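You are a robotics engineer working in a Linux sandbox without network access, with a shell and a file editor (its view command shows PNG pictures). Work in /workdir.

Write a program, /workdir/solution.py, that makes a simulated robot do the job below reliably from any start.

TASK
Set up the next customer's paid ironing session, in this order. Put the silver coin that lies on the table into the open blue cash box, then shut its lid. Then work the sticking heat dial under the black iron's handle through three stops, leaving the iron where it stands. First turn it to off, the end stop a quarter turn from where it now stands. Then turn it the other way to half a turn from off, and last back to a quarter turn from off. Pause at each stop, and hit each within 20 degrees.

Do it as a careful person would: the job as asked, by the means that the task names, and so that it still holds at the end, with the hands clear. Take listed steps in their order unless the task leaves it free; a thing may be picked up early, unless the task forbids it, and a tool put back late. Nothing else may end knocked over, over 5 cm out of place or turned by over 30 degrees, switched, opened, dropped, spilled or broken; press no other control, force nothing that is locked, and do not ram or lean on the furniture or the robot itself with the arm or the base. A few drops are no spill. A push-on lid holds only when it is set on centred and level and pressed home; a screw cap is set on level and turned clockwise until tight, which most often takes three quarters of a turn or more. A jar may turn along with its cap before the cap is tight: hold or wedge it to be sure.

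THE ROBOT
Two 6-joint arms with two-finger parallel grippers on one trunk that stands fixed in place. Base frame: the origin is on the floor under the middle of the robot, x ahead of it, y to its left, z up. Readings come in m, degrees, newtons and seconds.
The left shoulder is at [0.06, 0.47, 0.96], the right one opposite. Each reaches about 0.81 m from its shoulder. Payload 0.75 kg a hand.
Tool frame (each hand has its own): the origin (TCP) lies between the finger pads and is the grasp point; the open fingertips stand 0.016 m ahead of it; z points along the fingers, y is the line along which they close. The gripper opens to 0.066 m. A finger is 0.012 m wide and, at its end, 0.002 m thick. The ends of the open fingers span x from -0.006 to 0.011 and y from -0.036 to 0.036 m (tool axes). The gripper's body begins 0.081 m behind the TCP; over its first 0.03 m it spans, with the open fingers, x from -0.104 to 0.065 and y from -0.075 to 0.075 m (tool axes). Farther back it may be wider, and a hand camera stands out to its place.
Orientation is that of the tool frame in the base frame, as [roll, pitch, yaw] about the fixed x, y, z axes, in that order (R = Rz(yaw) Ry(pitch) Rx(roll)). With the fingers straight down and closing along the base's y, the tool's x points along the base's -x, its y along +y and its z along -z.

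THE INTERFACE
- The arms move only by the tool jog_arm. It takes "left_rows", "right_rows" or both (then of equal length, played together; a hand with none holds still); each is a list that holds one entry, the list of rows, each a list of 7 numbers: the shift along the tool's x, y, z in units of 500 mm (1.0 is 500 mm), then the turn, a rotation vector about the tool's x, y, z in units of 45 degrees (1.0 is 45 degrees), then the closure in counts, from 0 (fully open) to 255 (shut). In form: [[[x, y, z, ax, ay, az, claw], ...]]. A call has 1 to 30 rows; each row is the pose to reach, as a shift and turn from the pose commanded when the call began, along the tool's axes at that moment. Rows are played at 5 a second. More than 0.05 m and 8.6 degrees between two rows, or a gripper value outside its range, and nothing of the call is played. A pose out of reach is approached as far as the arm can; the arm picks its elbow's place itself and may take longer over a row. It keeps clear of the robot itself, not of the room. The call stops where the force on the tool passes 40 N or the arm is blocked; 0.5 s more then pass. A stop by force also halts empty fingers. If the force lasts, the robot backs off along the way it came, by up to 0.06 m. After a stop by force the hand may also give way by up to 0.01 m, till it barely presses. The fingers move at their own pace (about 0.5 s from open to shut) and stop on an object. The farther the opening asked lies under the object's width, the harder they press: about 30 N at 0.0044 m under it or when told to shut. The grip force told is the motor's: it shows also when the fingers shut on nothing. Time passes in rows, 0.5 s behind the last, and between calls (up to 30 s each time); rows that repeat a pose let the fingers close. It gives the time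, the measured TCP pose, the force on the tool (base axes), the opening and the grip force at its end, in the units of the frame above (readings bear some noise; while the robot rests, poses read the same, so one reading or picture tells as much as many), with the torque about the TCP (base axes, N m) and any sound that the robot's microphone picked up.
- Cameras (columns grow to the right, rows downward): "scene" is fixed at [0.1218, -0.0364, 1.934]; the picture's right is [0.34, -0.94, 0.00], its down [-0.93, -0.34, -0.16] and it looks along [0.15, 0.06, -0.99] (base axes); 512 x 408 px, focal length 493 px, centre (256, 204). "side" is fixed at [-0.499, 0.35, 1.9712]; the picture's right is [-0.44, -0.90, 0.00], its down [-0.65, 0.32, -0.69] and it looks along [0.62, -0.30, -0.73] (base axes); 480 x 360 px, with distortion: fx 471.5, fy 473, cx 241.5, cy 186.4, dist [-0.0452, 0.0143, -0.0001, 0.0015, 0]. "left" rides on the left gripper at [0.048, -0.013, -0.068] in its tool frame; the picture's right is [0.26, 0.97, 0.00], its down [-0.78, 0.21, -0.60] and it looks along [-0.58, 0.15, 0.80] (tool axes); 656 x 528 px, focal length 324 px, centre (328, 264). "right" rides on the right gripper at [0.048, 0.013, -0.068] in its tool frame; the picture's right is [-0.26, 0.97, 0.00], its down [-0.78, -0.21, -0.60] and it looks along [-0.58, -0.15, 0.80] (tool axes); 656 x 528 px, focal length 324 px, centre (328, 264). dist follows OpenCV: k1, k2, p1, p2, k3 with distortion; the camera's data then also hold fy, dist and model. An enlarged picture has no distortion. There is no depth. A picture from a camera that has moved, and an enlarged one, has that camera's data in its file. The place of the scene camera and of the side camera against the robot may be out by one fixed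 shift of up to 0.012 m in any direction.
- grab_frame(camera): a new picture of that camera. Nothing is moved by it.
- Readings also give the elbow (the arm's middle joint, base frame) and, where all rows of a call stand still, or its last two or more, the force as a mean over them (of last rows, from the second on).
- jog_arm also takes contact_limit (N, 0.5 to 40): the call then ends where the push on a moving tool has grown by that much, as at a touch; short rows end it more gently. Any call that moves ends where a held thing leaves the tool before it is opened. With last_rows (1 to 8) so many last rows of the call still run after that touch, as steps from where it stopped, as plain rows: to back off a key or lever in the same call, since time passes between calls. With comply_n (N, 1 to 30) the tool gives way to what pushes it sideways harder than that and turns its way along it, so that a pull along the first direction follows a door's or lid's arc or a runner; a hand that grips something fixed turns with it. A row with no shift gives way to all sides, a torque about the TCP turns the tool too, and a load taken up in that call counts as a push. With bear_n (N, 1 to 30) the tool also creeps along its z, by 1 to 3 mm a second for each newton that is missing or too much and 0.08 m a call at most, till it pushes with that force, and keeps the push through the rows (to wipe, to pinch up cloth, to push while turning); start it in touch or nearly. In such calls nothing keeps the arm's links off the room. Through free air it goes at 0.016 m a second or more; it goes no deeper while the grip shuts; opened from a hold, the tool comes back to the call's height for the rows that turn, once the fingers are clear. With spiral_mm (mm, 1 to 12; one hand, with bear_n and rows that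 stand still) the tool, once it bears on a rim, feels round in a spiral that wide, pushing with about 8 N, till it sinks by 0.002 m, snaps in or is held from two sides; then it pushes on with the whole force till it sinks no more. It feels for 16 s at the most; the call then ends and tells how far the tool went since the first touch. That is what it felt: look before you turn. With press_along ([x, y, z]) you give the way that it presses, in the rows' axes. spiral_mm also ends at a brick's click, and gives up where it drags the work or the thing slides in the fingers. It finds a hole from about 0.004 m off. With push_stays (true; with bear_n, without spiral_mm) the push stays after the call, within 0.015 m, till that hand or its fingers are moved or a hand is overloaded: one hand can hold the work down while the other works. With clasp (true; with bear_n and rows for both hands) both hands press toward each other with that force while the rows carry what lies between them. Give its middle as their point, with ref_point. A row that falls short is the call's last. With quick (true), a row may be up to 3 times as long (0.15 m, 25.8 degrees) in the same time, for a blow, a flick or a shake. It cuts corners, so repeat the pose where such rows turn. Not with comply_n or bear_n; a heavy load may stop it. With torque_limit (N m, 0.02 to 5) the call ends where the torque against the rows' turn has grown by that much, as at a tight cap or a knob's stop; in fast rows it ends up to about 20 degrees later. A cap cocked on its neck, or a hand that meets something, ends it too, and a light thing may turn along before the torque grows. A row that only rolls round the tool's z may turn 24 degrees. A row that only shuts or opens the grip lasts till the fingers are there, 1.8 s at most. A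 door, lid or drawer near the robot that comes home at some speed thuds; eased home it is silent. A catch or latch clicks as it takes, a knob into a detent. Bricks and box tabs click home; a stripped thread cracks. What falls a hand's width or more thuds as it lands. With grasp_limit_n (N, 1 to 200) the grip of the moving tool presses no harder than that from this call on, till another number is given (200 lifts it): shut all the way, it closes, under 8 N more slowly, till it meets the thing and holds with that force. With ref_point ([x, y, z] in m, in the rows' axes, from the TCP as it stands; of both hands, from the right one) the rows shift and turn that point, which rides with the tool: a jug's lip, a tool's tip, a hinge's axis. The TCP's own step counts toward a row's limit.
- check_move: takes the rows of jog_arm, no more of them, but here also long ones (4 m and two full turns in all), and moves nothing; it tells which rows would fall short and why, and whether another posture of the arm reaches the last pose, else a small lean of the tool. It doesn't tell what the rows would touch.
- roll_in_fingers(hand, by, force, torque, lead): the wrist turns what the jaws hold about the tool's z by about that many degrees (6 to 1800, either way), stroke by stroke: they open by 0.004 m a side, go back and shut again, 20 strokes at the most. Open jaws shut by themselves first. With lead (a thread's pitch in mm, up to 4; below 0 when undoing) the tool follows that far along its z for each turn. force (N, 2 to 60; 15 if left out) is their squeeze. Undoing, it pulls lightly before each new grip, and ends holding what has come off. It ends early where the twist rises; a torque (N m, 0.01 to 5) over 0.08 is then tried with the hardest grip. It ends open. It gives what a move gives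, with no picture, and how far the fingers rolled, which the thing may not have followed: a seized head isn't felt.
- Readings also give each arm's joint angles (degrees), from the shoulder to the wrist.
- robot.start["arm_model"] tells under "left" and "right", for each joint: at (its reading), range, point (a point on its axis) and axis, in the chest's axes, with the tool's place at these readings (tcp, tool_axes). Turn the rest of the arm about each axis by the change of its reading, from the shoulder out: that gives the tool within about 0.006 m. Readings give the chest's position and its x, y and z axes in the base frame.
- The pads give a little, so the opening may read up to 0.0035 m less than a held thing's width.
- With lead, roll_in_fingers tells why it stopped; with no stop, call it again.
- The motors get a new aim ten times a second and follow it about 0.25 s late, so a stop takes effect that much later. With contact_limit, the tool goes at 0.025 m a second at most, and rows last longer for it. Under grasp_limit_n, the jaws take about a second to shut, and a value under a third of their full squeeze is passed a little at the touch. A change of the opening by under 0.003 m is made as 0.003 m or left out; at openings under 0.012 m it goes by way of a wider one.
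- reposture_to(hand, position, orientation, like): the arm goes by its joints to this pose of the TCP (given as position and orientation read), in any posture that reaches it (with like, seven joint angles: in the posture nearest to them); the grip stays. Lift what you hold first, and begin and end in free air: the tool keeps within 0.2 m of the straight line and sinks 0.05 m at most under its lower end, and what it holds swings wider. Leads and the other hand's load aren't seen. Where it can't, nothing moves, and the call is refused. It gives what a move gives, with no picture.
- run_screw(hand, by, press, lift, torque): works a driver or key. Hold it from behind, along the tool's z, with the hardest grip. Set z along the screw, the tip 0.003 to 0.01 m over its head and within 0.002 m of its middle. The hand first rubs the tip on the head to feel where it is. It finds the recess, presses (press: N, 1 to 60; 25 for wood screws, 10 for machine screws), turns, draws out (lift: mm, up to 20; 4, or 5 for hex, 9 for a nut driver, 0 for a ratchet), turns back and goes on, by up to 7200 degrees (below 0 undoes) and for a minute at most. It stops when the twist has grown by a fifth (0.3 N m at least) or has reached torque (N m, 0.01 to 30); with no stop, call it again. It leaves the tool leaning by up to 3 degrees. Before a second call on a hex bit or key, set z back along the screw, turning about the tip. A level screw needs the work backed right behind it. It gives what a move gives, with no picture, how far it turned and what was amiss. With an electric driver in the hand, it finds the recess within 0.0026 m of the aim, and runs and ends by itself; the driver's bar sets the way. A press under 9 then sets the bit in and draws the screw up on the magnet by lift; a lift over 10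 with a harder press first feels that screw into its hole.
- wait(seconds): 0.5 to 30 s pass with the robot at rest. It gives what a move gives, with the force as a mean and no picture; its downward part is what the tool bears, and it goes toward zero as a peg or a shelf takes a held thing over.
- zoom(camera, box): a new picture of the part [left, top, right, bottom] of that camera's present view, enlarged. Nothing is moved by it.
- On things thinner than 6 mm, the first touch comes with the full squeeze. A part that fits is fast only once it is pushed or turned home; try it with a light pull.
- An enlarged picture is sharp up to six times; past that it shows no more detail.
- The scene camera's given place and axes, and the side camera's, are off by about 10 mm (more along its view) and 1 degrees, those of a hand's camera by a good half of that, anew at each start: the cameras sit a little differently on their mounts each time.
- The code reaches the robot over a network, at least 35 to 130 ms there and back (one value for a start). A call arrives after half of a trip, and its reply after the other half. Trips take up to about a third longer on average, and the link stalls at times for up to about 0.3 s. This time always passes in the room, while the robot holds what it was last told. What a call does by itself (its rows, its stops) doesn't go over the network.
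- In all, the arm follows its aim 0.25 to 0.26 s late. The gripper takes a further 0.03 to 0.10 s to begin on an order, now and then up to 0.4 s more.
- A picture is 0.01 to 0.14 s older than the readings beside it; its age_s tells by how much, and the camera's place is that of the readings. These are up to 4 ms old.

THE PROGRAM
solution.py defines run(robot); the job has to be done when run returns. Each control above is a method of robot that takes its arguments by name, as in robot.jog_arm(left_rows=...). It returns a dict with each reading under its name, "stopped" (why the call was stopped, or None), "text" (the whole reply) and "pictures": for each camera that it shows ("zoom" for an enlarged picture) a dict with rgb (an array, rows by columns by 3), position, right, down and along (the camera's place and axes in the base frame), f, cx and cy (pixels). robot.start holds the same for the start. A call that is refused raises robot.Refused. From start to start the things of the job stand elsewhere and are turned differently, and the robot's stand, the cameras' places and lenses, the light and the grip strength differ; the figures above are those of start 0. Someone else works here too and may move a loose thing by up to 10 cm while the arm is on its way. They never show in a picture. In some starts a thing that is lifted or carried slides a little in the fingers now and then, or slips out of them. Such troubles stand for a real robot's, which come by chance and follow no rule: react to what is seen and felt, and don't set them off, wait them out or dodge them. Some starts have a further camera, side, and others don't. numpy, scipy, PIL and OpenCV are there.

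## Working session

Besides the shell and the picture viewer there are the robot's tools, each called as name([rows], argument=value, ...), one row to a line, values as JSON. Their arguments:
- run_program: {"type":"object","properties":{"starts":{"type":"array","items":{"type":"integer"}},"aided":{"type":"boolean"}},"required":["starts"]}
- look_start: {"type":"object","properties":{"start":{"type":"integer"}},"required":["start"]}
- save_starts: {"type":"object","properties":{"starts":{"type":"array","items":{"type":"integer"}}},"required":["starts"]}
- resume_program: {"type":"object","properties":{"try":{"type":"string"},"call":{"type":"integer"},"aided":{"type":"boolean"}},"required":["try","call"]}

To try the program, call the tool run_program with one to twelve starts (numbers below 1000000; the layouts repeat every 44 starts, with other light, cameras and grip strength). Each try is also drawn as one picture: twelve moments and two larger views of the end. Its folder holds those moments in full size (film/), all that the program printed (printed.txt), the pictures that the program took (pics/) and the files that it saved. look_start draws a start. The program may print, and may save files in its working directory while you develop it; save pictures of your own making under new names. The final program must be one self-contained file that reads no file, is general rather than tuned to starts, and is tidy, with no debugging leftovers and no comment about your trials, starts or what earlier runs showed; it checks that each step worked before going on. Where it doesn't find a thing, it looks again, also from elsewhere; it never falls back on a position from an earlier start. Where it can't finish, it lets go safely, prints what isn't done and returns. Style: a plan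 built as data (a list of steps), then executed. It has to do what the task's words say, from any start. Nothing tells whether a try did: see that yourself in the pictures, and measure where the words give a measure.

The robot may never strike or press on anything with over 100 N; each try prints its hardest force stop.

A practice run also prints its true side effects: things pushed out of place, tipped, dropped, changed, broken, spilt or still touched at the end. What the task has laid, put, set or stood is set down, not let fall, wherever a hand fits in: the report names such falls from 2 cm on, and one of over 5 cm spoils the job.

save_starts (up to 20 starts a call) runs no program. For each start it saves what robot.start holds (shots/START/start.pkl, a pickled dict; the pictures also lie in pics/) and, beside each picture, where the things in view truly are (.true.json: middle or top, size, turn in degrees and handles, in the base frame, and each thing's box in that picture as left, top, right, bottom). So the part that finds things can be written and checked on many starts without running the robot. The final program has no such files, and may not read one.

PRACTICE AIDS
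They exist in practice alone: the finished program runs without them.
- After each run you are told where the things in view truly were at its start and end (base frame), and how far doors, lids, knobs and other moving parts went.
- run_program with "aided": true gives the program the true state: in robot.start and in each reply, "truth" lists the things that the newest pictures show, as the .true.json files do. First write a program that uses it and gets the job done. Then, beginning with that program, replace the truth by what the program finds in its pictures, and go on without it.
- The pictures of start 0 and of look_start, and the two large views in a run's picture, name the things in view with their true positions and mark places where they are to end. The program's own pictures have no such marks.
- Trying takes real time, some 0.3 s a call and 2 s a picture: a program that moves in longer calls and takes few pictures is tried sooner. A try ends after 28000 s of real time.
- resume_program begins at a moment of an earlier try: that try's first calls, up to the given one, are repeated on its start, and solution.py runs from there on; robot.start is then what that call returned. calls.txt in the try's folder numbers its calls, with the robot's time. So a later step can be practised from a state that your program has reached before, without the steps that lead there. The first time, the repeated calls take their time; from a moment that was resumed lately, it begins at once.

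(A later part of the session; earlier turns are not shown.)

```bash
cd /workdir; cat src/a_base.py src/b_view.py src/c_arm.py
```

```text
"""Put the coin into the cash box, shut its lid, and work the iron's heat dial through its stops.

Lengths are in metres and angles in degrees. A pose is a position p and a rotation matrix R.
"""
from collections import namedtuple
from itertools import product

import cv2
import numpy as np
from scipy.optimize import least_squares, minimize
from scipy.spatial.transform import Rotation

UP = np.array([0.0, 0.0, 1.0])
TABLE_Z = 0.78


class Failure(Exception):
    """A step cannot be finished."""


# ---------------------------------------------------------------- geometry

def unit(v):
    v = np.asarray(v, float)
    return v / np.linalg.norm(v, axis=-1, keepdims=True)


def wrap(angle):
    return (angle + 180) % 360 - 180


def rot(vector):
    return cv2.Rodrigues(np.asarray(vector, float))[0]


def rot_vector(R):
    return Rotation.from_matrix(R).as_rotvec()


def rot_z(angle):
    return rot(UP * np.radians(angle))


def bearing(v):
    return float(np.degrees(np.arctan2(v[1], v[0])))


def tool_axes(heading, tilt=0.0, spin=0.0):
    """Fingers leaning from straight down toward a heading, then spun about themselves."""
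    return rot_z(heading) @ rot([0, -np.radians(tilt), 0]) @ np.diag([-1.0, 1.0, -1.0]) @ rot_z(spin)


def line(start, end, step=0.03, turn_step=6.0):
    """Evenly spaced poses after start, up to and including end."""
    (p0, R0), (p1, R1) = start, end
    turn = rot_vector(R0.T @ R1)
    n = int(np.ceil(max(np.linalg.norm(p1 - p0) / step, np.degrees(np.linalg.norm(turn)) / turn_step, 1)))
    return [(p0 + (p1 - p0) * k / n, R0 @ rot(turn * k / n)) for k in range(1, n + 1)]


def circle(count):
    angles = np.arange(count) * 2 * np.pi / count
    return np.stack([np.cos(angles), np.sin(angles), 0 * angles], -1)


def edge_run(middle, way, count):
    """Rows of (point, direction) along a straight edge."""
    return np.hstack([middle + np.outer(np.arange(count) - (count - 1) / 2, way) * 0.012, [way] * count])


class Solid:
    """A cuboid between two corners of the frame (p, R)."""

    def __init__(self, p, R, low, high):
        self.R, self.half, self.middle = R, np.subtract(high, low) / 2, p + R @ np.add(low, high) / 2

    def local(self, points):
        return (points - self.middle) @ self.R

    def distance(self, points):
        beyond = np.abs(self.local(points)) - self.half
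        return np.linalg.norm(np.maximum(beyond, 0), axis=-1) + np.minimum(beyond.max(-1), 0)

    def hides(self, points, eye):
        start = self.local(eye)
        cuts = (np.array([-self.half, self.half])[:, None] - start) / (self.local(points) - start + 1e-9)
        return cuts.min(0).max(-1) < np.minimum(cuts.max(0).min(-1), 0.99)

    def edges(self, eye, rim):
        """Points and directions along the edges of the face at z = rim (+1 or -1) and along the outline."""
        found, facing = [np.zeros((0, 6))], self.local(eye) / self.half
        for along, i, j in ((0, 1, 2), (1, 0, 2)):
            for si, sj in ((-1, -1), (-1, 1), (1, -1), (1, 1)):
                faces = int(si * facing[i] > 1) + int(sj * facing[j] > 1)
                if faces == 1 or (faces and sj == rim):
                    middle = self.middle + self.R[:, [i, j]] @ (self.half[[i, j]] * (si, sj))
                    found.append(edge_run(middle, self.R[:, along], int(self.half[along] / 0.006) - 1))
        return np.vstack(found)
# ---------------------------------------------------------------- pictures

class View:
    """A picture with its pinhole camera; the columns of axes are right, down and along."""

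    def __init__(self, picture, position=None, axes=None):
        self.picture, self.rgb = picture, picture["rgb"]
        self.f, self.centre = picture["f"], np.array([picture["cx"], picture["cy"]])
        self.position = np.array(picture["position"]) if position is None else position
        self.axes = np.array([picture[k] for k in ("right", "down", "along")]).T if axes is None else axes
        self.size = np.array(self.rgb.shape[1::-1])
        self.free = np.ones(self.rgb.shape[:2], np.float32)  # 0 where the fingers are in the way
        self.doubt = np.radians(1.0)  # how far the camera's axes may be out

    def project(self, points):
        q = (points - self.position) @ self.axes
        return self.centre + self.f * q[..., :2] / np.maximum(q[..., 2:], 1e-3)

    def on_plane(self, pixels, z):
        q = (np.asarray(pixels, float) - self.centre) / self.f
        rays = np.concatenate([q, np.ones_like(q[..., :1])], -1) @ self.axes.T
        return self.position + rays * (z - self.position[2]) / rays[..., 2:]

    def scale(self, point):
        """Pixels to a metre at a point."""
        return self.f / ((point - self.position) @ self.axes[:, 2])

    def shows(self, points, margin=0):
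        pixels = self.project(points)
        return ((pixels >= margin) & (pixels <= self.size - margin)).all(-1)

    def sample(self, image, points):
        return sample(image, self.project(points))

    def from_above(self, image, middle, half, step):
        """The level plane through middle, with x to the right and y upward, and its points."""
        n = int(half / step)
        x, y = np.meshgrid(np.arange(-n, n + 1) * step, np.arange(n, -n - 1, -1) * step)
        points = middle + np.stack([x, y, 0 * x], -1)
        return self.sample(image, points), points


def sample(image, pixels):
    flat = (pixels.reshape(-1, 2) - 0.5).astype(np.float32)
    padded = np.vstack([flat, np.zeros((-len(flat) % 256, 2), np.float32)]).reshape(-1, 256, 2)
    values = cv2.remap(image, padded, None, cv2.INTER_LINEAR)
    return values.reshape(-1, *image.shape[2:])[:len(flat)].reshape(pixels.shape[:-1] + image.shape[2:])


def blur(image, sigma):
    return cv2.GaussianBlur(image.astype(np.float32), (0, 0), sigma)


def disc(radius):
    return cv2.getStructuringElement(cv2.MORPH_ELLIPSE, (2 * int(max(radius, 1)) + 1,) * 2)


def gradient(image, sigma):
    """Gradient, scaled so that a step of one gives about one."""
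    smooth = blur(image, sigma)
    return np.stack([cv2.Sobel(smooth, cv2.CV_32F, 1, 0), cv2.Sobel(smooth, cv2.CV_32F, 0, 1)], -1) * sigma * 0.31


def edge_normals(view, points, directions):
    tangents = unit(view.project(points + directions * 1e-4) - view.project(points))
    return np.stack([tangents[..., 1], -tangents[..., 0]], -1)


def nearest_edges(slopes, pixels, normals, reach):
    """For each pixel, the steepest rise along its normal within reach, and how steep it is."""
    offsets = np.linspace(-reach, reach, 33)
    rise = (sample(slopes, pixels[:, None] + offsets[:, None] * normals[:, None]) * normals[:, None]).sum(-1)
    return pixels + offsets[rise.argmax(1), None] * normals, rise.max(1)


def polish(cost, x, spread):
    simplex = x + np.vstack([np.zeros(len(x)), np.eye(len(x))]) * spread
    return minimize(cost, x, method="Nelder-Mead",
                    options=dict(initial_simplex=simplex, xatol=0.02, fatol=1e-4, maxfev=500))


# ---------------------------------------------------------------- hand cameras

FINGER_OUTLINE = [((0.0161, 0.0155, -0.02), (0.0082, 0.0013, 0.016), 14),  # tool frame, from the pad's face
                  ((0.0082, 0.0, 0.016), (-0.0018, 0.0, 0.016), 10),
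                  ((-0.0018, 0.0, 0.016), (-0.0133, 0.0028, -0.02), 14)]


def nominal_mount(picture, side):
    s = 1 if side == "right" else -1
    along = unit([-0.5767, -0.153 * s, 0.8025])
    right = unit(np.cross(UP, along) * -1)
    return View(picture, np.array([0.048, 0.013 * s, -0.068]), np.array([right, np.cross(along, right), along]).T)


def fit_mount(picture, side, width):
    """Place a hand camera in its tool frame from the outline of the open fingers. Returns (view, quality)."""
    nominal = nominal_mount(picture, side)
    points, directions = [], []
    for s in (-1, 1):
        for a, b, n in FINGER_OUTLINE:
            a, b = (np.add(end, [0, width / 2, 0]) * [1, s, 1] for end in (a, b))
            points += [a + (b - a) * (k + 0.5) / n for k in range(n)]
            directions += [unit(a - b) * s] * n
    points, directions = np.array(points), np.array(directions)

    def moved(x):
        return View(picture, nominal.position + x[:3], rot(x[3:]) @ nominal.axes)

    light = np.log(picture["rgb"].max(2) + 10.0)
    steps = np.arange(-0.018, 0.0181, 0.0012)
    shifts = np.stack(np.meshgrid(steps, steps, steps), -1).reshape(-1, 3)
    rises = (nominal.sample(gradient(light, 2.5), points - shifts[:, None])
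             * edge_normals(nominal, points, directions)).sum(-1)
    scores = np.clip(rises, -0.1, 0.3).mean(1)
    x, slopes = np.r_[shifts[scores.argmax()], 0, 0, 0], gradient(light, 1.0)
    for reach in (4, 2.5, 2):
        normals = edge_normals(moved(x), points, directions)
        targets, rise = nearest_edges(slopes, moved(x).project(points), normals, reach)
        x = least_squares(lambda x: np.r_[((moved(x).project(points) - targets) * normals).sum(1) * (rise > 0.08) / 0.4,
                                          x[3:] / 0.008], x, x_scale=[0.001] * 3 + [0.01] * 3, loss="soft_l1").x
    return moved(x), scores.max()




# ---------------------------------------------------------------- arms

STIFFNESS = np.array([190.0, 143.0, 286.0, 115.0, 115.0, 115.0])  # N m / rad: waist, shoulder, elbow, wrist
OPEN, AJAR, SHUT = 0, 115, 255  # claw counts
STRETCH = 0.59  # the longest way from shoulder to wrist that is used
FINGER_CORNERS = np.array([(x, y, 0.018) for x in (-0.004, 0.01) for y in (-0.001, 0.004)]
                          + [(x, y, -0.055) for x in (-0.028, 0.026) for y in (-0.001, 0.034)])
FINGER_BALLS = np.array([(3, 2, 9, 8), (2, 5, -5, 12), (2, 9, -25, 18), (0, 14, -52, 27)]) / 1000  # x, y, z, radius
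HAND_BALLS = np.array([(0, -47, -105, 33), (0, 0, -100, 33), (0, 47, -105, 33), (-48, 0, -112, 30), (-82, 0, -108, 30),
                       (46, 0, -78, 26), (38, 0, -108, 26), (0, 0, -148, 42)]) / 1000
TABLE = Solid(np.zeros(3), np.eye(3), [-1, -2, 0], [2, 2, TABLE_Z])
STAND = Solid(np.zeros(3), np.eye(3), [-1, -2, 0], [0.18, 2, 0.85])


def fingertip(R):
    """From the TCP to the part of the fingertips that a level surface meets."""
    return R @ [0.003 - 0.0055 * np.tanh(2.7 * R[2, 0]), 0, 0.016]


def touching(point, R, back=0.0):
    """The pose with the fingertips at a point, or lifted off it and drawn back along the fingers."""
    return point - fingertip(R) + UP * min(back, 0.008) - R[:, 2] * max(back - 0.008, 0), R


class Arm:
    """One arm. Its joints are soft and stick, so each aim leads the wanted pose by what they need.

    The hand truly leans a few degrees from its readings. That lean is learnt from level things that its camera
    sees, and R and all poses given to the arm are free of it.
    """

    def __init__(self, robot, name):
        self.robot, self.name, self.claw = robot, name, OPEN
        model = robot.start["arm_model"][name]
        points = np.array(model["point"]) + robot.start["chest position"]
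        self.shoulder = points[1]
        self.upper = np.linalg.norm(points[3] - points[1])
        self.lower = np.linalg.norm(points[5] - points[3])
        self.hand = np.linalg.norm(np.add(model["tcp"], robot.start["chest position"]) - points[5])
        self.lean, self.clicks = np.zeros(3), 0
        self.read(robot.start)
        self.find_aim()
        self.mount, _ = fit_mount(robot.start["pictures"][name], name, self.width)

    def read(self, reply):
        self.reply = reply
        self.p = np.array(reply[self.name + "_position"])
        self.R_read = Rotation.from_euler("xyz", reply[self.name + "_orientation"], degrees=True).as_matrix()
        self.force = np.array(reply.get(self.name + "_mean force", reply[self.name + "_force"]))
        self.width = reply[self.name + "_grip_width"]

    @property
    def R(self):
        return self.leaning(self.p).T @ self.R_read

    @property
    def tip(self):
        return self.p + fingertip(self.R)

    @property
    def holds_coin(self):
        return self.claw == SHUT and self.width > 0.02

    def facing(self, point):
        return bearing(point - self.shoulder)

    def leaning(self, p):
        return rot(rot_z(self.facing(p)) @ self.lean)

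    def level(self, point, normal):
        """Learn from the normal that a level thing was seen to have. Returns its true place, and the turn to that."""
        lean = self.lean + rot_z(-self.facing(self.p)) @ np.cross(UP, normal)
        if np.linalg.norm(lean) > np.radians(9):
            return point, np.eye(3)
        self.lean, turn = lean, rot(np.cross(normal, UP))
        return self.p + turn @ (point - self.p), turn

    # ---- shape and reach

    def posture(self, p, R):
        """Angles (rad) of waist, shoulder and elbow; places and axes of the six joints."""
        wrist = p - self.hand * R[:, 2]
        d = wrist - self.shoulder
        out = unit(d * [1, 1, 0])
        a, b = self.upper, self.lower
        c = min(np.linalg.norm(d), a + b - 1e-3)
        rise = np.arctan2(d[2], d @ out) + np.arccos((a * a + c * c - b * b) / (2 * a * c))
        bend = np.pi - np.arccos((a * a + b * b - c * c) / (2 * a * b))
        elbow = self.shoulder + a * (np.cos(rise) * out + np.sin(rise) * UP)
        across = np.array([-out[1], out[0], 0])
        return (np.array([np.arctan2(d[1], d[0]), -rise, bend]),
                np.array([self.shoulder, self.shoulder, elbow, wrist, wrist, wrist]),
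                np.array([UP, across, across, *R.T]))

    def stretch(self, p, R):
        return np.linalg.norm(p - self.hand * R[:, 2] - self.shoulder)

    def reaches(self, p, R, slack=0.0):
        """Whether the joints can take a pose. A slack of one goes most of the way to their limits."""
        if not 0.2 - 0.02 * slack < self.stretch(p, R) <= STRETCH + 0.012 * slack:
            return False
        _, (_, _, elbow, wrist, _, _), _ = self.posture(p, R)
        hinge, bend = np.cross(wrist - elbow, R[:, 2]), np.degrees(np.arccos(unit(wrist - elbow) @ R[:, 2]))
        roll, twist = -np.degrees(np.arctan2(hinge @ R[:, 0], hinge @ R[:, 1])), self.coordinates(p, R)[3]
        return abs(bend - 66) < 50 + 5 * slack and max(abs(roll), abs(twist)) < 162 + 7 * slack and abs(roll - twist) < 90

    def room(self, poses, solids, width=None, fingers=True):
        """For each pose, the smallest gap between the arm and the solids."""
        finger = FINGER_BALLS + [0, (self.width if width is None else width) / 2, 0, 0]
        hand = np.vstack([HAND_BALLS, finger, finger * [1, -1, 1, 1]]) if fingers else HAND_BALLS
        share = np.linspace(0, 1, 8)[:, None]
        middles = []
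        for p, R in poses:
            _, (_, _, elbow, wrist, _, _), _ = self.posture(p, R)
            middles.append(np.vstack([p + hand[:, :3] @ R.T, elbow + share * (wrist - elbow)]))
        gaps = np.min([solid.distance(np.array(middles)) for solid in solids], axis=0)
        return (gaps - np.r_[hand[:, 3], [0.038] * len(share)]).min(1)

    def awkwardness(self, poses, solids, **shape):
        """What speaks against a run of poses: cramped room and a stretched arm. Infinite if it cannot be done."""
        if not all(self.reaches(*pose) for pose in poses):
            return np.inf
        room, stretch = self.room(poses, solids, **shape).min(), max(self.stretch(*pose) for pose in poses)
        return np.inf if room < 0.006 else (max(0.045 - room, 0) / 0.004) ** 2 + max(stretch - 0.56, 0) * 350

    # ---- routes

    def coordinates(self, p, R):
        """A pose as the wrist's bearing, reach and height, then the hand's twist and swing against that bearing."""
        wrist = p - self.hand * R[:, 2] - self.shoulder
        R = rot_z(-bearing(wrist)) @ R
        swing = np.cross(-UP, R[:, 2]) / np.sinc(np.arccos(min(-R[2, 2], 1)) / np.pi)
        return np.array([bearing(wrist), np.hypot(*wrist[:2]), wrist[2], bearing(rot(-swing) @ -R[:, 0]), *swing[:2]])

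    def pose(self, coordinates):
        turn, reach, height, twist, *swing = coordinates
        R = rot_z(turn) @ rot([*swing, 0]) @ tool_axes(twist)
        return self.shoulder + rot_z(turn) @ [reach, 0, height] + self.hand * R[:, 2], R

    def sweep(self, start, end):
        """Poses from start to end, blended in coordinates."""
        count = len(line(start, end, 0.025, 5))
        a, b = self.coordinates(*start), self.coordinates(*end)
        return [self.pose(c) for c in np.linspace(a, b, max(count, int(abs(b[3] - a[3]) / 5)) + 1)[1:]]

    def raised(self, p, R, height):
        """Ways to bring a pose up to a height within reach: straight up, leaning over, or back along the fingers."""
        rise = height - p[2]
        if rise <= 0:
            return [(p, R)]
        top, across = p + UP * rise, np.cross(unit((p - self.shoulder) * [1, 1, 0]), UP)
        leant = max((rot(across * np.radians(a)) @ R for a in range(0, 41, 5)), key=lambda R: self.reaches(top, R))
        ways = [self.coordinates(*pose) for pose in ((top, R), (top, leant), (p + R[:, 2] * rise / R[2, 2], R))]
        for way in ways:
            way[1] = min(way[1], np.sqrt(STRETCH ** 2 - way[2] ** 2))
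        return [self.pose(way) for way in ways]

    def route(self, start, goal, solids):
        """The shortest way that keeps well clear of the solids, or None. A coin is carried low and over the table."""
        solids = [*solids, TABLE, STAND]
        least = min(0.02, *self.room([start, goal], solids)) - 0.006

        def leg(a, b):
            poses = self.sweep(a, b)
            room, (x, _, z) = self.room(poses, solids), np.transpose([p for p, _ in poses])
            barred = room.min() < least or not all(self.reaches(*pose, 1) for pose in poses[1:])
            risk = (10 * (x < 0.235) + np.maximum(z - 0.84, 0) / 0.012) * self.holds_coin
            return (1 + (np.maximum(0.05 - room, 0) / 0.012) ** 2 + risk).sum() + 1e6 * barred, poses

        routes, beginnings = [leg(start, goal)], [(start, 0, [])]
        if self.holds_coin:
            turned = start[0], rot_z(self.facing(start[0]) - self.facing(goal[0])) @ goal[1]
            beginnings.append((turned, *leg(start, turned)))
        for height in (0.875, 0.91, 0.95, 1.0, 1.04, 1.09) if routes[0][0] > len(routes[0][1]) else ():
            downs = [(top, *leg(top, goal)) for top in self.raised(*goal, height)]
            for low, first_cost, first in beginnings:
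                ups = [(top, *leg(low, top)) for top in self.raised(*low, height)]
                for (a, up_cost, up), (b, down_cost, down) in product(ups, downs):
                    cost, over = leg(a, b)
                    routes.append((first_cost + up_cost + cost + down_cost, first + up + over + down))
        cost, poses = min(routes, key=lambda route: route[0])
        return poses if cost < 1e6 else None

    # ---- moving

    def lead(self, p, R, torques):
        """The aim at which the motors give these torques while the tool's readings are p and R."""
        _, places, axes = self.posture(p, R)
        turns = axes * (torques / STIFFNESS)[:, None]
        return p + np.cross(turns, p - places).sum(0), rot(turns.sum(0)) @ R

    def find_aim(self):
        """Work out the present aim from the force reading. Valid in free air."""
        _, places, axes = self.posture(self.p, self.R_read)
        self.aim = self.lead(self.p, self.R_read, -np.cross(axes, places[3] - places) @ self.force)

    def follow(self, poses, push=None, claw=None, **options):
        """Go through poses, exerting the force push (one for all, or one each). Returns why it stopped."""
        pushes = np.broadcast_to(np.zeros(3) if push is None else push, (len(poses), 3))
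        self.claw = self.claw if claw is None else claw
        angles, way, aims = self.posture(self.p, self.R_read)[0], np.zeros(3), []
        for (p, R), force in zip(poses, pushes):
            R = self.leaning(p) @ R
            new_angles, places, axes = self.posture(p, R)
            change, angles = new_angles - angles, new_angles
            way = np.where(np.abs(change) > 1e-5, np.clip(change / 8e-4, -1, 1), way)
            reach = np.linalg.norm((places[3] - places[0])[:2])
            friction = np.where(way > 0, [0.3, 0.16 + 3.46 * reach, 1.8], [0.3, 0.32 + 6.85 * reach, 2.2]) * way
            aim = self.lead(p, R, np.cross(axes, p - places) @ force + np.r_[friction, 0, 0, 0])
            aims += line(aims[-1] if aims else self.aim, aim, 0.045, 8.0)
        for end in range(len(aims) % 30 or 30, len(aims) + 1, 30):
            part, (p0, R0) = aims[max(end - 30, 0):end], self.aim
            rows = [[*map(float, R0.T @ (p - p0) / 0.5), *map(float, np.degrees(rot_vector(R0.T @ R)) / 45), self.claw]
                    for p, R in part]
            self.read(self.robot.jog_arm(**{self.name + "_rows": [rows]}, **options))
            self.aim = part[-1]
            self.clicks += "click" in self.reply["text"]
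            stopped = self.reply["stopped"] or ("out of reach" if "out of reach" in self.reply["text"] else None)
            if stopped: log("STOP", self.reply["text"][:300].replace("\n", " | "))
            if stopped or push is None:
                self.find_aim()
            if stopped:
                return stopped
        return None

    def move(self, p, R, within=None, step=0.02, **options):
        """Move in a straight line through free air; correct what is left over within."""
        for _ in range(3):
            stopped = self.follow(line((self.p, self.R), (p, R), step) + [(p, R)], **options)
            if stopped:
                raise Failure(f"the {self.name} arm was stopped: {stopped}")
            if within is None or np.linalg.norm(self.p - p) < within:
                break

    def travel(self, p, R, solids, onward=(), **options):
        """Go to a pose round the solids, and from there through the onward poses without a halt."""
        poses = self.route((self.p, self.R), (p, R), solids)
        stopped = self.follow([*poses, *(onward or [(p, R)])], **options) if poses else "there is no clear way"
        if stopped:
            raise Failure(f"the {self.name} arm was stopped: {stopped}")

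    def settle(self, p, R, force=4.0):
        """Come down slowly onto a surface that is expected at a pose, and rest on it. Returns the pose there."""
        for _ in range(6):
            heights = np.arange(self.p[2] - p[2] - 0.0015, 0, -0.0015)
            poses = [(p + UP * z, R) for z in np.r_[heights, 0, [-0.001] * 6]]
            self.follow(poses, push=np.outer(np.r_[0 * heights, 0, 0.2, 0.4, 0.6, 0.8, 1, 1], -UP * force))
            sunk, p = p[2] - self.p[2], np.r_[p[:2], self.p[2]]
            if sunk < 0.002:
                return p, R
        raise Failure(f"the {self.name} hand found nothing to rest on")

    def rise(self, height):
        """Take the weight off the fingertips and lift them. Returns why it stopped."""
        heights = np.r_[0.001, 0.003, np.arange(0.006, height, 0.008), height]
        return self.follow([(self.p + UP * z, self.R) for z in heights])

    def withdraw(self):
        """Lift the fingertips and draw the hand back along them, as far as the arm reaches."""
        poses = [touching(self.tip, self.R, back) for back in (0.001, 0.003, 0.006, 0.012, 0.02, 0.035, 0.05, 0.07, 0.07)]
        self.follow(poses[:4] + [pose for pose in poses[4:] if self.reaches(*pose, 1)])

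    # ---- looking

    def view(self, picture):
        """A picture of the hand camera, placed by the arm's readings."""
        view = View(picture, self.p + self.R @ self.mount.position, self.R @ self.mount.axes)
        view.doubt = np.radians(3.0)
        for side in (-1, 1):
            corners = self.p + (FINGER_CORNERS + [0, self.width / 2, 0]) * [1, side, 1] @ self.R.T
            cv2.fillConvexPoly(view.free, cv2.convexHull(view.project(corners).astype(np.int32)), 0)
        return view

    def look(self):
        return self.view(self.robot.grab_frame(camera=self.name)["pictures"][self.name])

    def look_at(self, point, radius):
        return self.view(enlarge(self.robot, self.name, self.view(self.mount.picture), point, radius))

    def viewpoint(self, point, distance, aside, heading, tilt):
        """The pose in which the hand camera sees a point at a slope aside from the line of the fingers."""
        R = tool_axes(heading, tilt)
        return point - R @ (self.mount.position + distance * unit([-aside, 0, 1])), R


def enlarge(robot, camera, wide, point, radius):
    """An enlarged picture that reaches at least radius to each side of a point, if the camera's view allows."""
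    half = wide.size * np.clip(radius * wide.scale(point) / wide.size[1], 1 / 12, 0.499)
    middle = np.clip(wide.project(point), half, wide.size - half)
    return robot.zoom(camera=camera, box=[int(k) for k in (*(middle - half), *(middle + half))])["pictures"]["zoom"]
```

```bash
cd /workdir; cat src/i_job.py
```

```text
# ---------------------------------------------------------------- the job

BOX_AREA, IRON_AREA = np.array([0.38, 0.2, TABLE_Z]), np.array([0.58, -0.22, TABLE_Z])
COIN_AREAS = [np.array([0.37, y, TABLE_Z]) for y in (-0.13, 0.15)]
COIN_SCALES = (0.8, 0.87, 0.93, 1, 1.07, 1.15, 1.24)
RELAY_COST, DRAG_COST, HANDICAP = 50, 75, 60
LAST_STROKE = 22


def unknown_up_to(z):
    return [Solid(np.zeros(3), np.eye(3), [0.18, -1, 0], [1, 1, z])]


def check(stopped, arm):
    if stopped:
        raise Failure(f"the {arm.name} arm was stopped: {stopped}")


class Job:
    """What is known of the room, and the steps that change it."""

    def __init__(self, robot):
        self.robot = robot
        self.arms = [Arm(robot, name) for name in ("left", "right")]
        self.box = self.iron = self.coin = self.index = self.dial_arm = self.stance = None
        self.measured_by, self.copper, self.latched, self.dial_touched = None, [], False, False
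        self.press = 5.0  # N, of the fingertips on the dial
        self.handicap = dict.fromkeys(self.arms, 0)  # grows each time that an arm cannot take the coin to the box

    @property
    def solids(self):
        return (self.box.solids if self.box else unknown_up_to(1.0)) + (self.iron.solids if self.iron else unknown_up_to(0.89))

    def other(self, arm):
        return self.arms[arm is self.arms[0]]

    # ---- making room and looking

    def park(self, arm):
        p = arm.shoulder * [0, 1.2, 0] + [0.25, 0, 1.17]
        if np.linalg.norm(arm.p - p) > 0.03:
            arm.travel(p, tool_axes(arm.facing(p)), self.solids)

    def visit(self, arm, point, distance, aside):
        """Go to two places from which an arm's camera sees a point, one for each turn of the loop."""
        self.park(self.other(arm))
        visited = []
        for p, R in viewpoints(arm, point, distance, aside, self.solids):
            if len(visited) < 2 and all(np.linalg.norm(p - q) > 0.3 * distance for q in visited):
                visited.append(p)
                arm.travel(p, R, self.solids, claw=OPEN)
                yield

    def views(self, spots, radius):
        """Pictures of the table around some spots: from the fixed cameras first, then from the hands."""
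        for arm in self.arms:
            self.park(arm)
        for camera, spot in product(("scene", "side"), spots):
            if camera in self.robot.start["pictures"]:
                yield View(enlarge(self.robot, camera, View(self.robot.start["pictures"][camera]), spot, radius)), spot
        for spot in spots:
            for arm in sorted(self.arms, key=lambda arm: np.linalg.norm(arm.shoulder - spot)):
                for _ in self.visit(arm, spot, 0.44, 0.4):
                    yield arm.look(), spot

    def find_box(self):
        for view, spot in self.views([BOX_AREA], 0.4):
            box = find_box(view, spot, 0.3, self.box)
            dump("scenebox", view, self, None)
            if box:
                self.box = Box(view.on_plane(view.project(box.p), TABLE_Z), rot_z(bearing(box.R[:, 0])), box.lid)
                self.measured_by = None
                log("box", self.box.p, bearing(box.R[:, 0]), box.lid, view.fits[0][0])
                return
        raise Failure("the cash box is nowhere to be seen")

    def find_iron(self):
        for view, spot in self.views([IRON_AREA], 0.3):
            for score, iron in find_irons(view, spot, 0.28)[:1]:
                log("iron", iron.p, iron.heading, score)
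                if score > 0.7:
                    self.iron = iron
                    return
        raise Failure("the iron is nowhere to be seen")

    def inspect_box(self, arm):
        """Measure the box with an arm's own camera, so that it is known as that arm reaches it."""
        for _ in self.visit(arm, self.box.p + self.box.R @ ([0, 0.02, 0.06] if self.box.lid else [0, 0, 0.1]), 0.36, 0.42):
            view = arm.look()
            box = find_box(view, self.box.p, 0.15, self.box)
            dump("inspect", view, self, arm)
            log("inspect", arm.name, box and (bearing(box.R[:, 0]), box.lid), [round(f[0]) for f in view.fits[:3]])
            if box:
                p, turn = arm.level(box.p, box.R[:, 2])
                self.box = Box(np.r_[p[:2], TABLE_Z], rot_z(bearing(turn @ box.R[:, 0])), box.lid)
                self.measured_by, self.copper = arm, copper_on_floor(view, box) if box.lid else []
                log("  box", self.box.p, np.degrees(arm.lean), len(self.copper))
                return True
        return False

    # ---- the coin

    def coin_guesses(self):
        """Where the coin was last seen, then whatever looks like it on the table."""
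        if self.coin is not None:
            yield self.coin
            self.find_box()
        for view, spot in self.views(COIN_AREAS, 0.2):
            for contrast, middle in silver_discs(view, spot + UP * 0.002, 0.24)[:2]:
                if contrast > 0.22 and 0.19 < middle[0] < 0.6:
                    log("candidate", contrast, middle)
                    yield np.r_[middle[:2], TABLE_Z]

    def sight_coin(self, arm, guess, radius):
        """The middle of the coin's underside as an arm's camera sees it near a guess, or None."""
        view = arm.look_at(guess, radius + 0.015)
        discs = silver_discs(view, guess + UP * 0.002, radius, COIN_SCALES)
        for contrast, middle in discs[:3]:
            face = fit_coin(view, middle)
            if face:
                coin = arm.level(*face)[0] - UP * 0.002
                log("  ring %.2f" % contrast, coin, np.degrees(arm.lean))
                return coin
        log("  no ring", discs[:1])
        plain = [view.on_plane(view.project(middle), guess[2] + 0.002) - UP * 0.002 for contrast, middle in discs if contrast > 0.33]
        return min(plain, key=lambda coin: np.linalg.norm(coin - guess), default=None)

    def put_cost(self, arm):
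        return pinch_stance(arm, box_spots(self.box, self.copper), self.solids)[0]

    def best_arm(self, coin):
        def cost(arm):
            take = pinch_stance(arm, [(0, coin)], self.solids)[0]
            if take > DRAG_COST:
                take = min(take, DRAG_COST + touch_stance(arm, [coin], self.solids)[0] / 2)
            log("  cost", arm.name, take, puts[arm])
            return min(take, 300) + min(puts[arm], puts[self.other(arm)] + RELAY_COST, 300) + self.handicap[arm]

        puts = {arm: self.put_cost(arm) for arm in self.arms}
        return min(self.arms, key=cost)

    def locate_coin(self):
        """Find the coin with the camera of the arm that is best placed for it. Returns that arm."""
        for guess in self.coin_guesses():
            arm = self.best_arm(guess)
            self.inspect_box(arm)
            for _ in self.visit(arm, guess, 0.25, 0.27):
                self.coin = self.sight_coin(arm, guess, 0.13)
                if self.coin is not None:
                    shift = (self.coin - guess) * [1, 1, 0]
                    if self.measured_by is not arm and np.linalg.norm(shift) < 0.05:
                        self.box, self.measured_by = Box(self.box.p + shift, self.box.R, self.box.lid), arm
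                    return arm
        raise Failure("the coin is nowhere to be seen")

    def approach_coin(self, arm, R, claw):
        """Bring the fingertips to just above the coin, looking at it on the way."""
        arm.travel(*touching(self.coin, R, 0.09), self.solids, claw=claw)
        for back, radius, slack in ((0.09, 0.06, 0.025), (0.035, 0.03, 0.015), (0.012, 0.02, 0.012))[:2 if claw == SHUT else 3]:
            arm.move(*touching(self.coin, R, back), within=0.003)
            seen = self.sight_coin(arm, self.coin, radius)
            if seen is None or np.linalg.norm((seen - self.coin)[:2]) > slack:
                raise Failure("the coin is not where it was")
            self.coin = seen

    def drag(self, arm):
        """Draw the coin out of a cramped place under the shut fingertips."""
        spots = [(np.linalg.norm(p - self.coin) * 200, p) for p in table_spots(self.box)]
        _, target = pinch_stance(arm, spots, self.solids)
        way = unit((target[0] - self.coin) * [1, 1, 0]) * 0.08 if target else np.zeros(3)
        cost, R = touch_stance(arm, [self.coin + way * share for share in (0, 0.5, 1)], self.solids)
        if R is None:
            raise Failure("no hand fits in at the coin")
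        log("drag", arm.name, cost, way)
        self.approach_coin(arm, R, SHUT)
        arm.move(*touching(self.coin, R, 0.008), within=0.002, step=0.008)
        p, _ = arm.settle(*touching(self.coin + UP * 0.002, R))
        self.coin = self.coin + way
        check(arm.follow(line((p, R), (p + way, R), 0.004), push=-UP * 3), arm)
        arm.withdraw()

    def pinch(self, arm, R):
        """Take the coin by its rim, with the fingertips resting on the table beside it."""
        self.approach_coin(arm, R, AJAR)
        ahead, aim = np.cross(R[:, 1], UP), self.coin
        for _ in range(4):
            arm.move(*touching(aim, R, 0.006), within=0.0012, step=0.005)
            p, _ = arm.settle(*touching(aim, R))
            seen = self.sight_coin(arm, arm.tip, 0.02)
            if seen is None:
                raise Failure("the coin is not between the fingers")
            miss = seen - arm.tip
            log("  miss", miss @ ahead * 1000, miss @ R[:, 1] * 1000)
            if abs(miss @ ahead) < (0.0013 if abs(R[2, 0]) > 0.25 else 0.002) and abs(miss @ R[:, 1]) < 0.005:
                break
            aim = np.r_[(aim + seen + miss)[:2] / 2, arm.tip[2]]
            arm.rise(0.006)
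        else:
            raise Failure("the fingers do not come to rest beside the coin")
        check(arm.follow([(p - UP * 0.001, R)] * 2, push=-UP * 4, claw=SHUT), arm)
        arm.rise(0.012)
        log("  width", arm.width)
        if not arm.holds_coin:
            raise Failure("the fingers missed the coin")
        arm.move(*touching(aim, R, 0.05))

    def lay(self, arm, spots):
        """Set the held coin down on the best of some spots, near ones preferred, and see it lie there."""
        spots = [(cost + np.linalg.norm(spot - arm.tip) * 100, spot) for cost, spot in spots]
        cost, stance = pinch_stance(arm, spots, self.solids, arm.coordinates(arm.p, arm.R)[3])
        if stance is None:
            raise Failure("the hand does not fit in to lay the coin down")
        spot, R = stance
        log("lay", arm.name, round(cost), spot)
        above, near = touching(spot, R, 0.072), touching(spot, R, 0.018)
        arm.travel(*above, self.solids, onward=line(above, near, 0.014))
        p, _ = arm.settle(*touching(spot, R), force=2.5)
        log("  rests", (p - touching(spot, R)[0])[2] * 1000, arm.width)
        self.coin = spot
        if not arm.holds_coin:
            raise Failure("the coin slipped from the fingers")
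        arm.follow([(p + UP * 0.0005, R)] * 2)
        arm.follow([(p + UP * 0.001, R)] * 3, claw=AJAR)
        arm.withdraw()
        self.coin = self.sight_coin(arm, spot, 0.035)
        if self.coin is None:
            raise Failure("the coin is not to be seen where it was laid")

    def put_down(self):
        """Lay the coin on the table if a hand still holds it."""
        for arm in self.arms:
            if arm.holds_coin:
                self.lay(arm, [(0, p) for p in table_spots(self.box)])

    def put_coin_in_box(self):
        self.put_down()
        for _ in range(5):
            arm = self.locate_coin()
            other = self.other(arm)
            if self.box.holds(self.coin):
                return
            cost, stance = pinch_stance(arm, [(0, self.coin)], self.solids)
            log("pinch", arm.name, cost, stance and np.degrees(np.arcsin(-stance[1][2, 0])))
            if cost > DRAG_COST + self.handicap[arm]:
                self.handicap[arm] += HANDICAP
                self.drag(arm)
                continue
            self.pinch(arm, stance[1])
            if self.put_cost(arm) < self.put_cost(other) + RELAY_COST + self.handicap[other]:
                self.lay(arm, box_spots(self.box, self.copper))
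                self.measure_box(arm)
                if self.box.holds(self.coin):
                    return
            else:
                self.lay(arm, [(pinch_stance(other, [(0, p)], self.solids)[0], p) for p in table_spots(self.box)])
                self.handicap[arm] += HANDICAP
        raise Failure("the coin does not get to the box")

    # ---- the lid

    def measure_box(self, arm):
        if not self.inspect_box(arm):
            self.find_box()
            if not self.inspect_box(arm):
                raise Failure("the hand's camera does not find the cash box")

    def feel_for_box(self, arm, stance):
        """Creep up to the wall under the lip, until the box no longer comes nearer in the hand's pictures."""
        changes, paint = [], None
        for shift in np.arange(-0.025, 0.04, 0.004):
            box = Box(self.box.p + self.box.R[:, 1] * shift, self.box.R, 0)
            if paint is None:
                arm.travel(*lip_pose(box, stance, -2, -0.04), self.solids, claw=OPEN)
            arm.move(*lip_pose(box, stance, -2, 0.01), step=0.008)
            before, paint = paint, blur(arm.look().rgb[..., 2], 3)
            if before is not None:
                changes.append(np.abs(paint - before)[blue > 0.5].mean())
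                log("  feel", shift, changes[-1], arm.force, (arm.p - lip_pose(box, stance, -2, 0.01)[0]) * 1000, [t["centre"] for t in arm.reply.get("truth", []) if "box" in t["name"]][:1])
                if changes[-1] < 0.4 * np.median(changes):
                    return box
            blue = blue_paint(arm.look())
        raise Failure("the fingertip does not meet the cash box")

    def lift_lid(self, arm):
        """Hook a fingertip under the lip and swing the lid up until it stands."""
        cost, stance = lip_stance(arm, self.box, self.iron.solids)
        if stance is None:
            return
        log("lift", arm.name, cost, stance)
        box = self.box = self.feel_for_box(arm, stance)
        for angles in (np.arange(-1, 8), np.arange(8, 30, 2), np.arange(30, 60, 3), np.arange(60, 80, 3), np.arange(80, 98, 3)):
            check(arm.follow([lip_pose(box, stance, angle, 0.01 + angle / 9000) for angle in angles]), arm)
            arm.look()
            log("  ", angles[-1], (arm.p - lip_pose(box, stance, angles[-1], 0.01 + angles[-1] / 9000)[0]) * 1000, arm.force, arm.clicks,
                [(t["centre"], t.get("now"), t.get("tilt")) for t in arm.reply.get("truth", []) if "box" in t["name"]])
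        arm.move(*lip_pose(box, stance, 95, -0.04))

    def open_lid(self):
        """Open the cash box, should it be shut. Either long side of it may be the front."""
        for _ in range(2):
            if self.box.lid:
                return
            arm = min(self.arms, key=lambda arm: lip_stance(arm, self.box, self.iron.solids)[0])
            self.measure_box(arm)
            self.lift_lid(arm)
            self.measure_box(arm)
            if not self.box.lid:
                self.box = Box(self.box.p, self.box.R @ rot_z(180), 0)
        if not self.box.lid:
            raise Failure("the lid does not come up")

    def tip_lid(self, arm):
        """Push the open lid from behind until it swings down."""
        box, clicks = self.box, arm.clicks
        cost, stance = lid_stance(arm, box)
        if stance is None:
            raise Failure("no hand fits in behind the lid")
        log("lid", arm.name, round(cost), stance[:2])
        p, R = lid_pose(box, stance, box.lid, LID_GAP)
        arm.travel(p - R[:, 2] * 0.04, R, self.solids, claw=SHUT)
        arm.move(p, R)
        arm.move(*lid_pose(box, stance, box.lid, 0.015), step=0.01)
        for angles in np.arange(box.lid + 4, 53, -2).reshape(4, -1):
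            check(arm.follow([lid_pose(box, stance, angle) for angle in angles]), arm)
            log("  ", angles[-1], arm.clicks - clicks)
            if arm.clicks > clicks:
                break
        arm.withdraw()
        self.latched = arm.clicks > clicks

    def press_lid(self, arm):
        """Press the lowered lid home near its front edge."""
        point, clicks = self.box.p + self.box.R @ [0, -0.05, Box.HEIGHT + Box.LID_TOP], arm.clicks
        _, R = touch_stance(arm, [point], self.iron.solids)
        if R is None:
            raise Failure("no hand reaches the front of the lid")
        arm.travel(*touching(point, R, 0.06), self.solids, claw=SHUT)
        arm.move(*touching(point, R, 0.025), step=0.01)
        p, _ = arm.settle(*touching(point, R))
        for force in (8, 14, 20, 27):
            if arm.clicks > clicks or arm.follow([(p - UP * 0.002, R)] * 3, push=-UP * force):
                break
        arm.withdraw()

    def shut_lid(self):
        arm = min(self.arms, key=lambda arm: lid_stance(arm, Box(self.box.p, self.box.R, Box.LID_OPEN))[0])
        self.measure_box(arm)
        if self.box.lid:
            self.tip_lid(arm)
            self.measure_box(arm)
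        if self.box.lid:
            raise Failure("the lid is still open")
        if not self.latched:
            self.press_lid(arm)

    # ---- the dial

    def read_dial(self, arm, radius):
        """Learn where the dial is, and return its angle from off."""
        view = arm.look_at(self.iron.p, radius + 0.028)
        dial = find_dial(view, self.iron.p, radius)
        if dial is None:
            log("  no dial", view.quality)
            return None
        silk = bearing(dial[1][:, 0])
        if not self.dial_touched:
            self.index = silk
        askew = wrap(2 * (self.index - self.iron.heading)) / 2
        if abs(askew) > 25:
            return None
        self.iron = Iron(arm.level(dial[0], dial[1][:, 2])[0], self.iron.heading + askew)
        log("  dial", self.iron.p, "index %.1f" % self.index, "angle %.1f" % (wrap(silk - self.index) + 90), "q %.1f" % view.quality, now(arm))
        return wrap(silk - self.index) + 90

    def reach_dial(self):
        """Bring shut fingertips to hover beside the dial."""
        arm = min(self.arms, key=lambda arm: dial_stance(arm, self.iron, self.box.solids)[0])
        self.park(self.other(arm))
        for distance in (0.22, 0.17, 0.26):
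            _, stance = dial_stance(arm, self.iron, self.box.solids)
            if stance is None:
                break
            arm.travel(*arm.viewpoint(self.iron.p, distance, 0.27, stance[1], 30), self.solids, claw=SHUT)
            if self.read_dial(arm, 0.06) is not None:
                cost, self.stance = dial_stance(arm, self.iron, self.box.solids)
                log("dial", arm.name, round(cost), self.stance, arm.facing(self.iron.p))
                arm.move(*dial_pose(self.iron.p, self.stance, 0, DIAL_HOVER))
                self.dial_arm = arm
                return
        self.find_iron()
        raise Failure("the dial is not to be seen")

    def stroke(self, arm, turn):
        """Drag the dial's top round with the fingertips. The arc keeps to wherever they have come to rest."""
        def at(*place):
            return dial_pose(self.iron.p, self.stance, *place)

        def contact():
            x, y, z = (arm.tip - self.iron.p) @ rot_z(self.stance[0])
            log("    tip", bearing([-x, -y]), z * 1e3, np.hypot(x, y) * 1e3, (arm.force @ rot_z(self.stance[0])).round(), now(arm))
            return bearing([-x, -y]), z, np.hypot(x, y)

        log("   stroke", turn)
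        self.dial_touched = True
        arm.move(*at(-turn / 2, 0.014))
        arm.move(*at(-turn / 2, 0.004), within=0.001, step=0.004)
        contact()
        stopped = arm.follow([at(-turn / 2, z) for z in (0.0025, 0.001, 0, 0, 0)], push=np.outer([0, 0, 0.3, 0.7, 1], -UP * self.press))
        angle, height, radius = contact()
        start, lag = angle, 0
        for goal in start + turn * np.array([0.35, 0.7, 1, 1]):
            if stopped or abs(lag) > 20 or (start + turn - angle) * np.sign(turn) < 4:
                break
            radius += np.clip(DIAL_ARM - radius, -0.0005, 0.0005)
            arc = np.linspace(angle + lag, goal + lag, 5)[[1, 2, 3, 4, 4]]
            stopped = arm.follow([at(a, height - 0.0005, radius) for a in arc], push=-UP * self.press)
            angle, height, radius = contact()
            lag = (arc[-1] - angle + lag) / 2
        arm.follow([at(angle, height + z, radius) for z in (0, 0.002, 0.005, 0.009, 0.014)])
        arm.move(*at(0, DIAL_HOVER))

    def dial_angle(self):
        angle = self.read_dial(self.dial_arm, 0.022)
        if angle is None:
            raise Failure("the dial cannot be read")
        return angle

    def turn_dial(self, target):
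        """Turn the dial stroke by stroke, the last one short so as not to overshoot, and pause at the stop."""
        if self.dial_arm is None:
            self.reach_dial()
        angle = self.dial_angle()
        for _ in range(12):
            left = target - angle
            if abs(left) < 7:
                self.robot.wait(seconds=2.5)
                return
            turn = (left - np.sign(left) * LAST_STROKE * (abs(left) > 1.5 * LAST_STROKE)) / DIAL_FOLLOWS
            turn /= np.ceil(abs(turn) / (2 * DIAL_SWING))
            before, place = angle, self.iron.p
            self.stroke(self.dial_arm, turn)
            angle = self.dial_angle()
            slipped, shoved = (angle - before) / turn < 0.4, np.linalg.norm((self.iron.p - place)[:2]) > 0.0015
            self.press = np.clip(self.press + (1 if slipped else -1 if shoved else 0), 3, 9)
            log("   press", self.press)
        raise Failure("the dial does not follow")

    # ---- ending a step

    def back_out(self):
        """Draw the hands back from whatever they are near."""
        self.dial_arm = None
        for arm in self.arms:
            if arm.room([(arm.p, arm.R)], [*self.solids, TABLE])[0] < 0.03 and arm.p[2] < 1.05:
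                arm.withdraw()

    def clear_hands(self):
        self.back_out()
        self.put_down()
        for arm in self.arms:
            self.park(arm)


Step = namedtuple("Step", "goal action arguments tries")

PLAN = [
    Step("find the cash box", Job.find_box, (), 1),
    Step("find the iron", Job.find_iron, (), 1),
    Step("have the cash box open", Job.open_lid, (), 3),
    Step("put the coin into the cash box", Job.put_coin_in_box, (), 8),
    Step("shut the lid", Job.shut_lid, (), 3),
    Step("turn the dial to off", Job.turn_dial, (0,), 3),
    Step("turn the dial to half a turn from off", Job.turn_dial, (180,), 3),
    Step("turn the dial back to a quarter turn from off", Job.turn_dial, (90,), 3),
    Step("take the hands clear", Job.clear_hands, (), 2),
]


def attempt(job, step):
    for _ in range(step.tries):
        try:
            step.action(job, *step.arguments)
            return True
        except (Failure, job.robot.Refused) as trouble:
            print(f"Trying to {step.goal}: {trouble}.")
            job.back_out()
    return False


def run(robot):
    job = Job(robot)
    for done, step in enumerate(PLAN):
        if not attempt(job, step):
            print("Not done: " + "; ".join(step.goal for step in PLAN[done:]) + ".")
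            attempt(job, PLAN[-1])
            return
    print("Done.")
```

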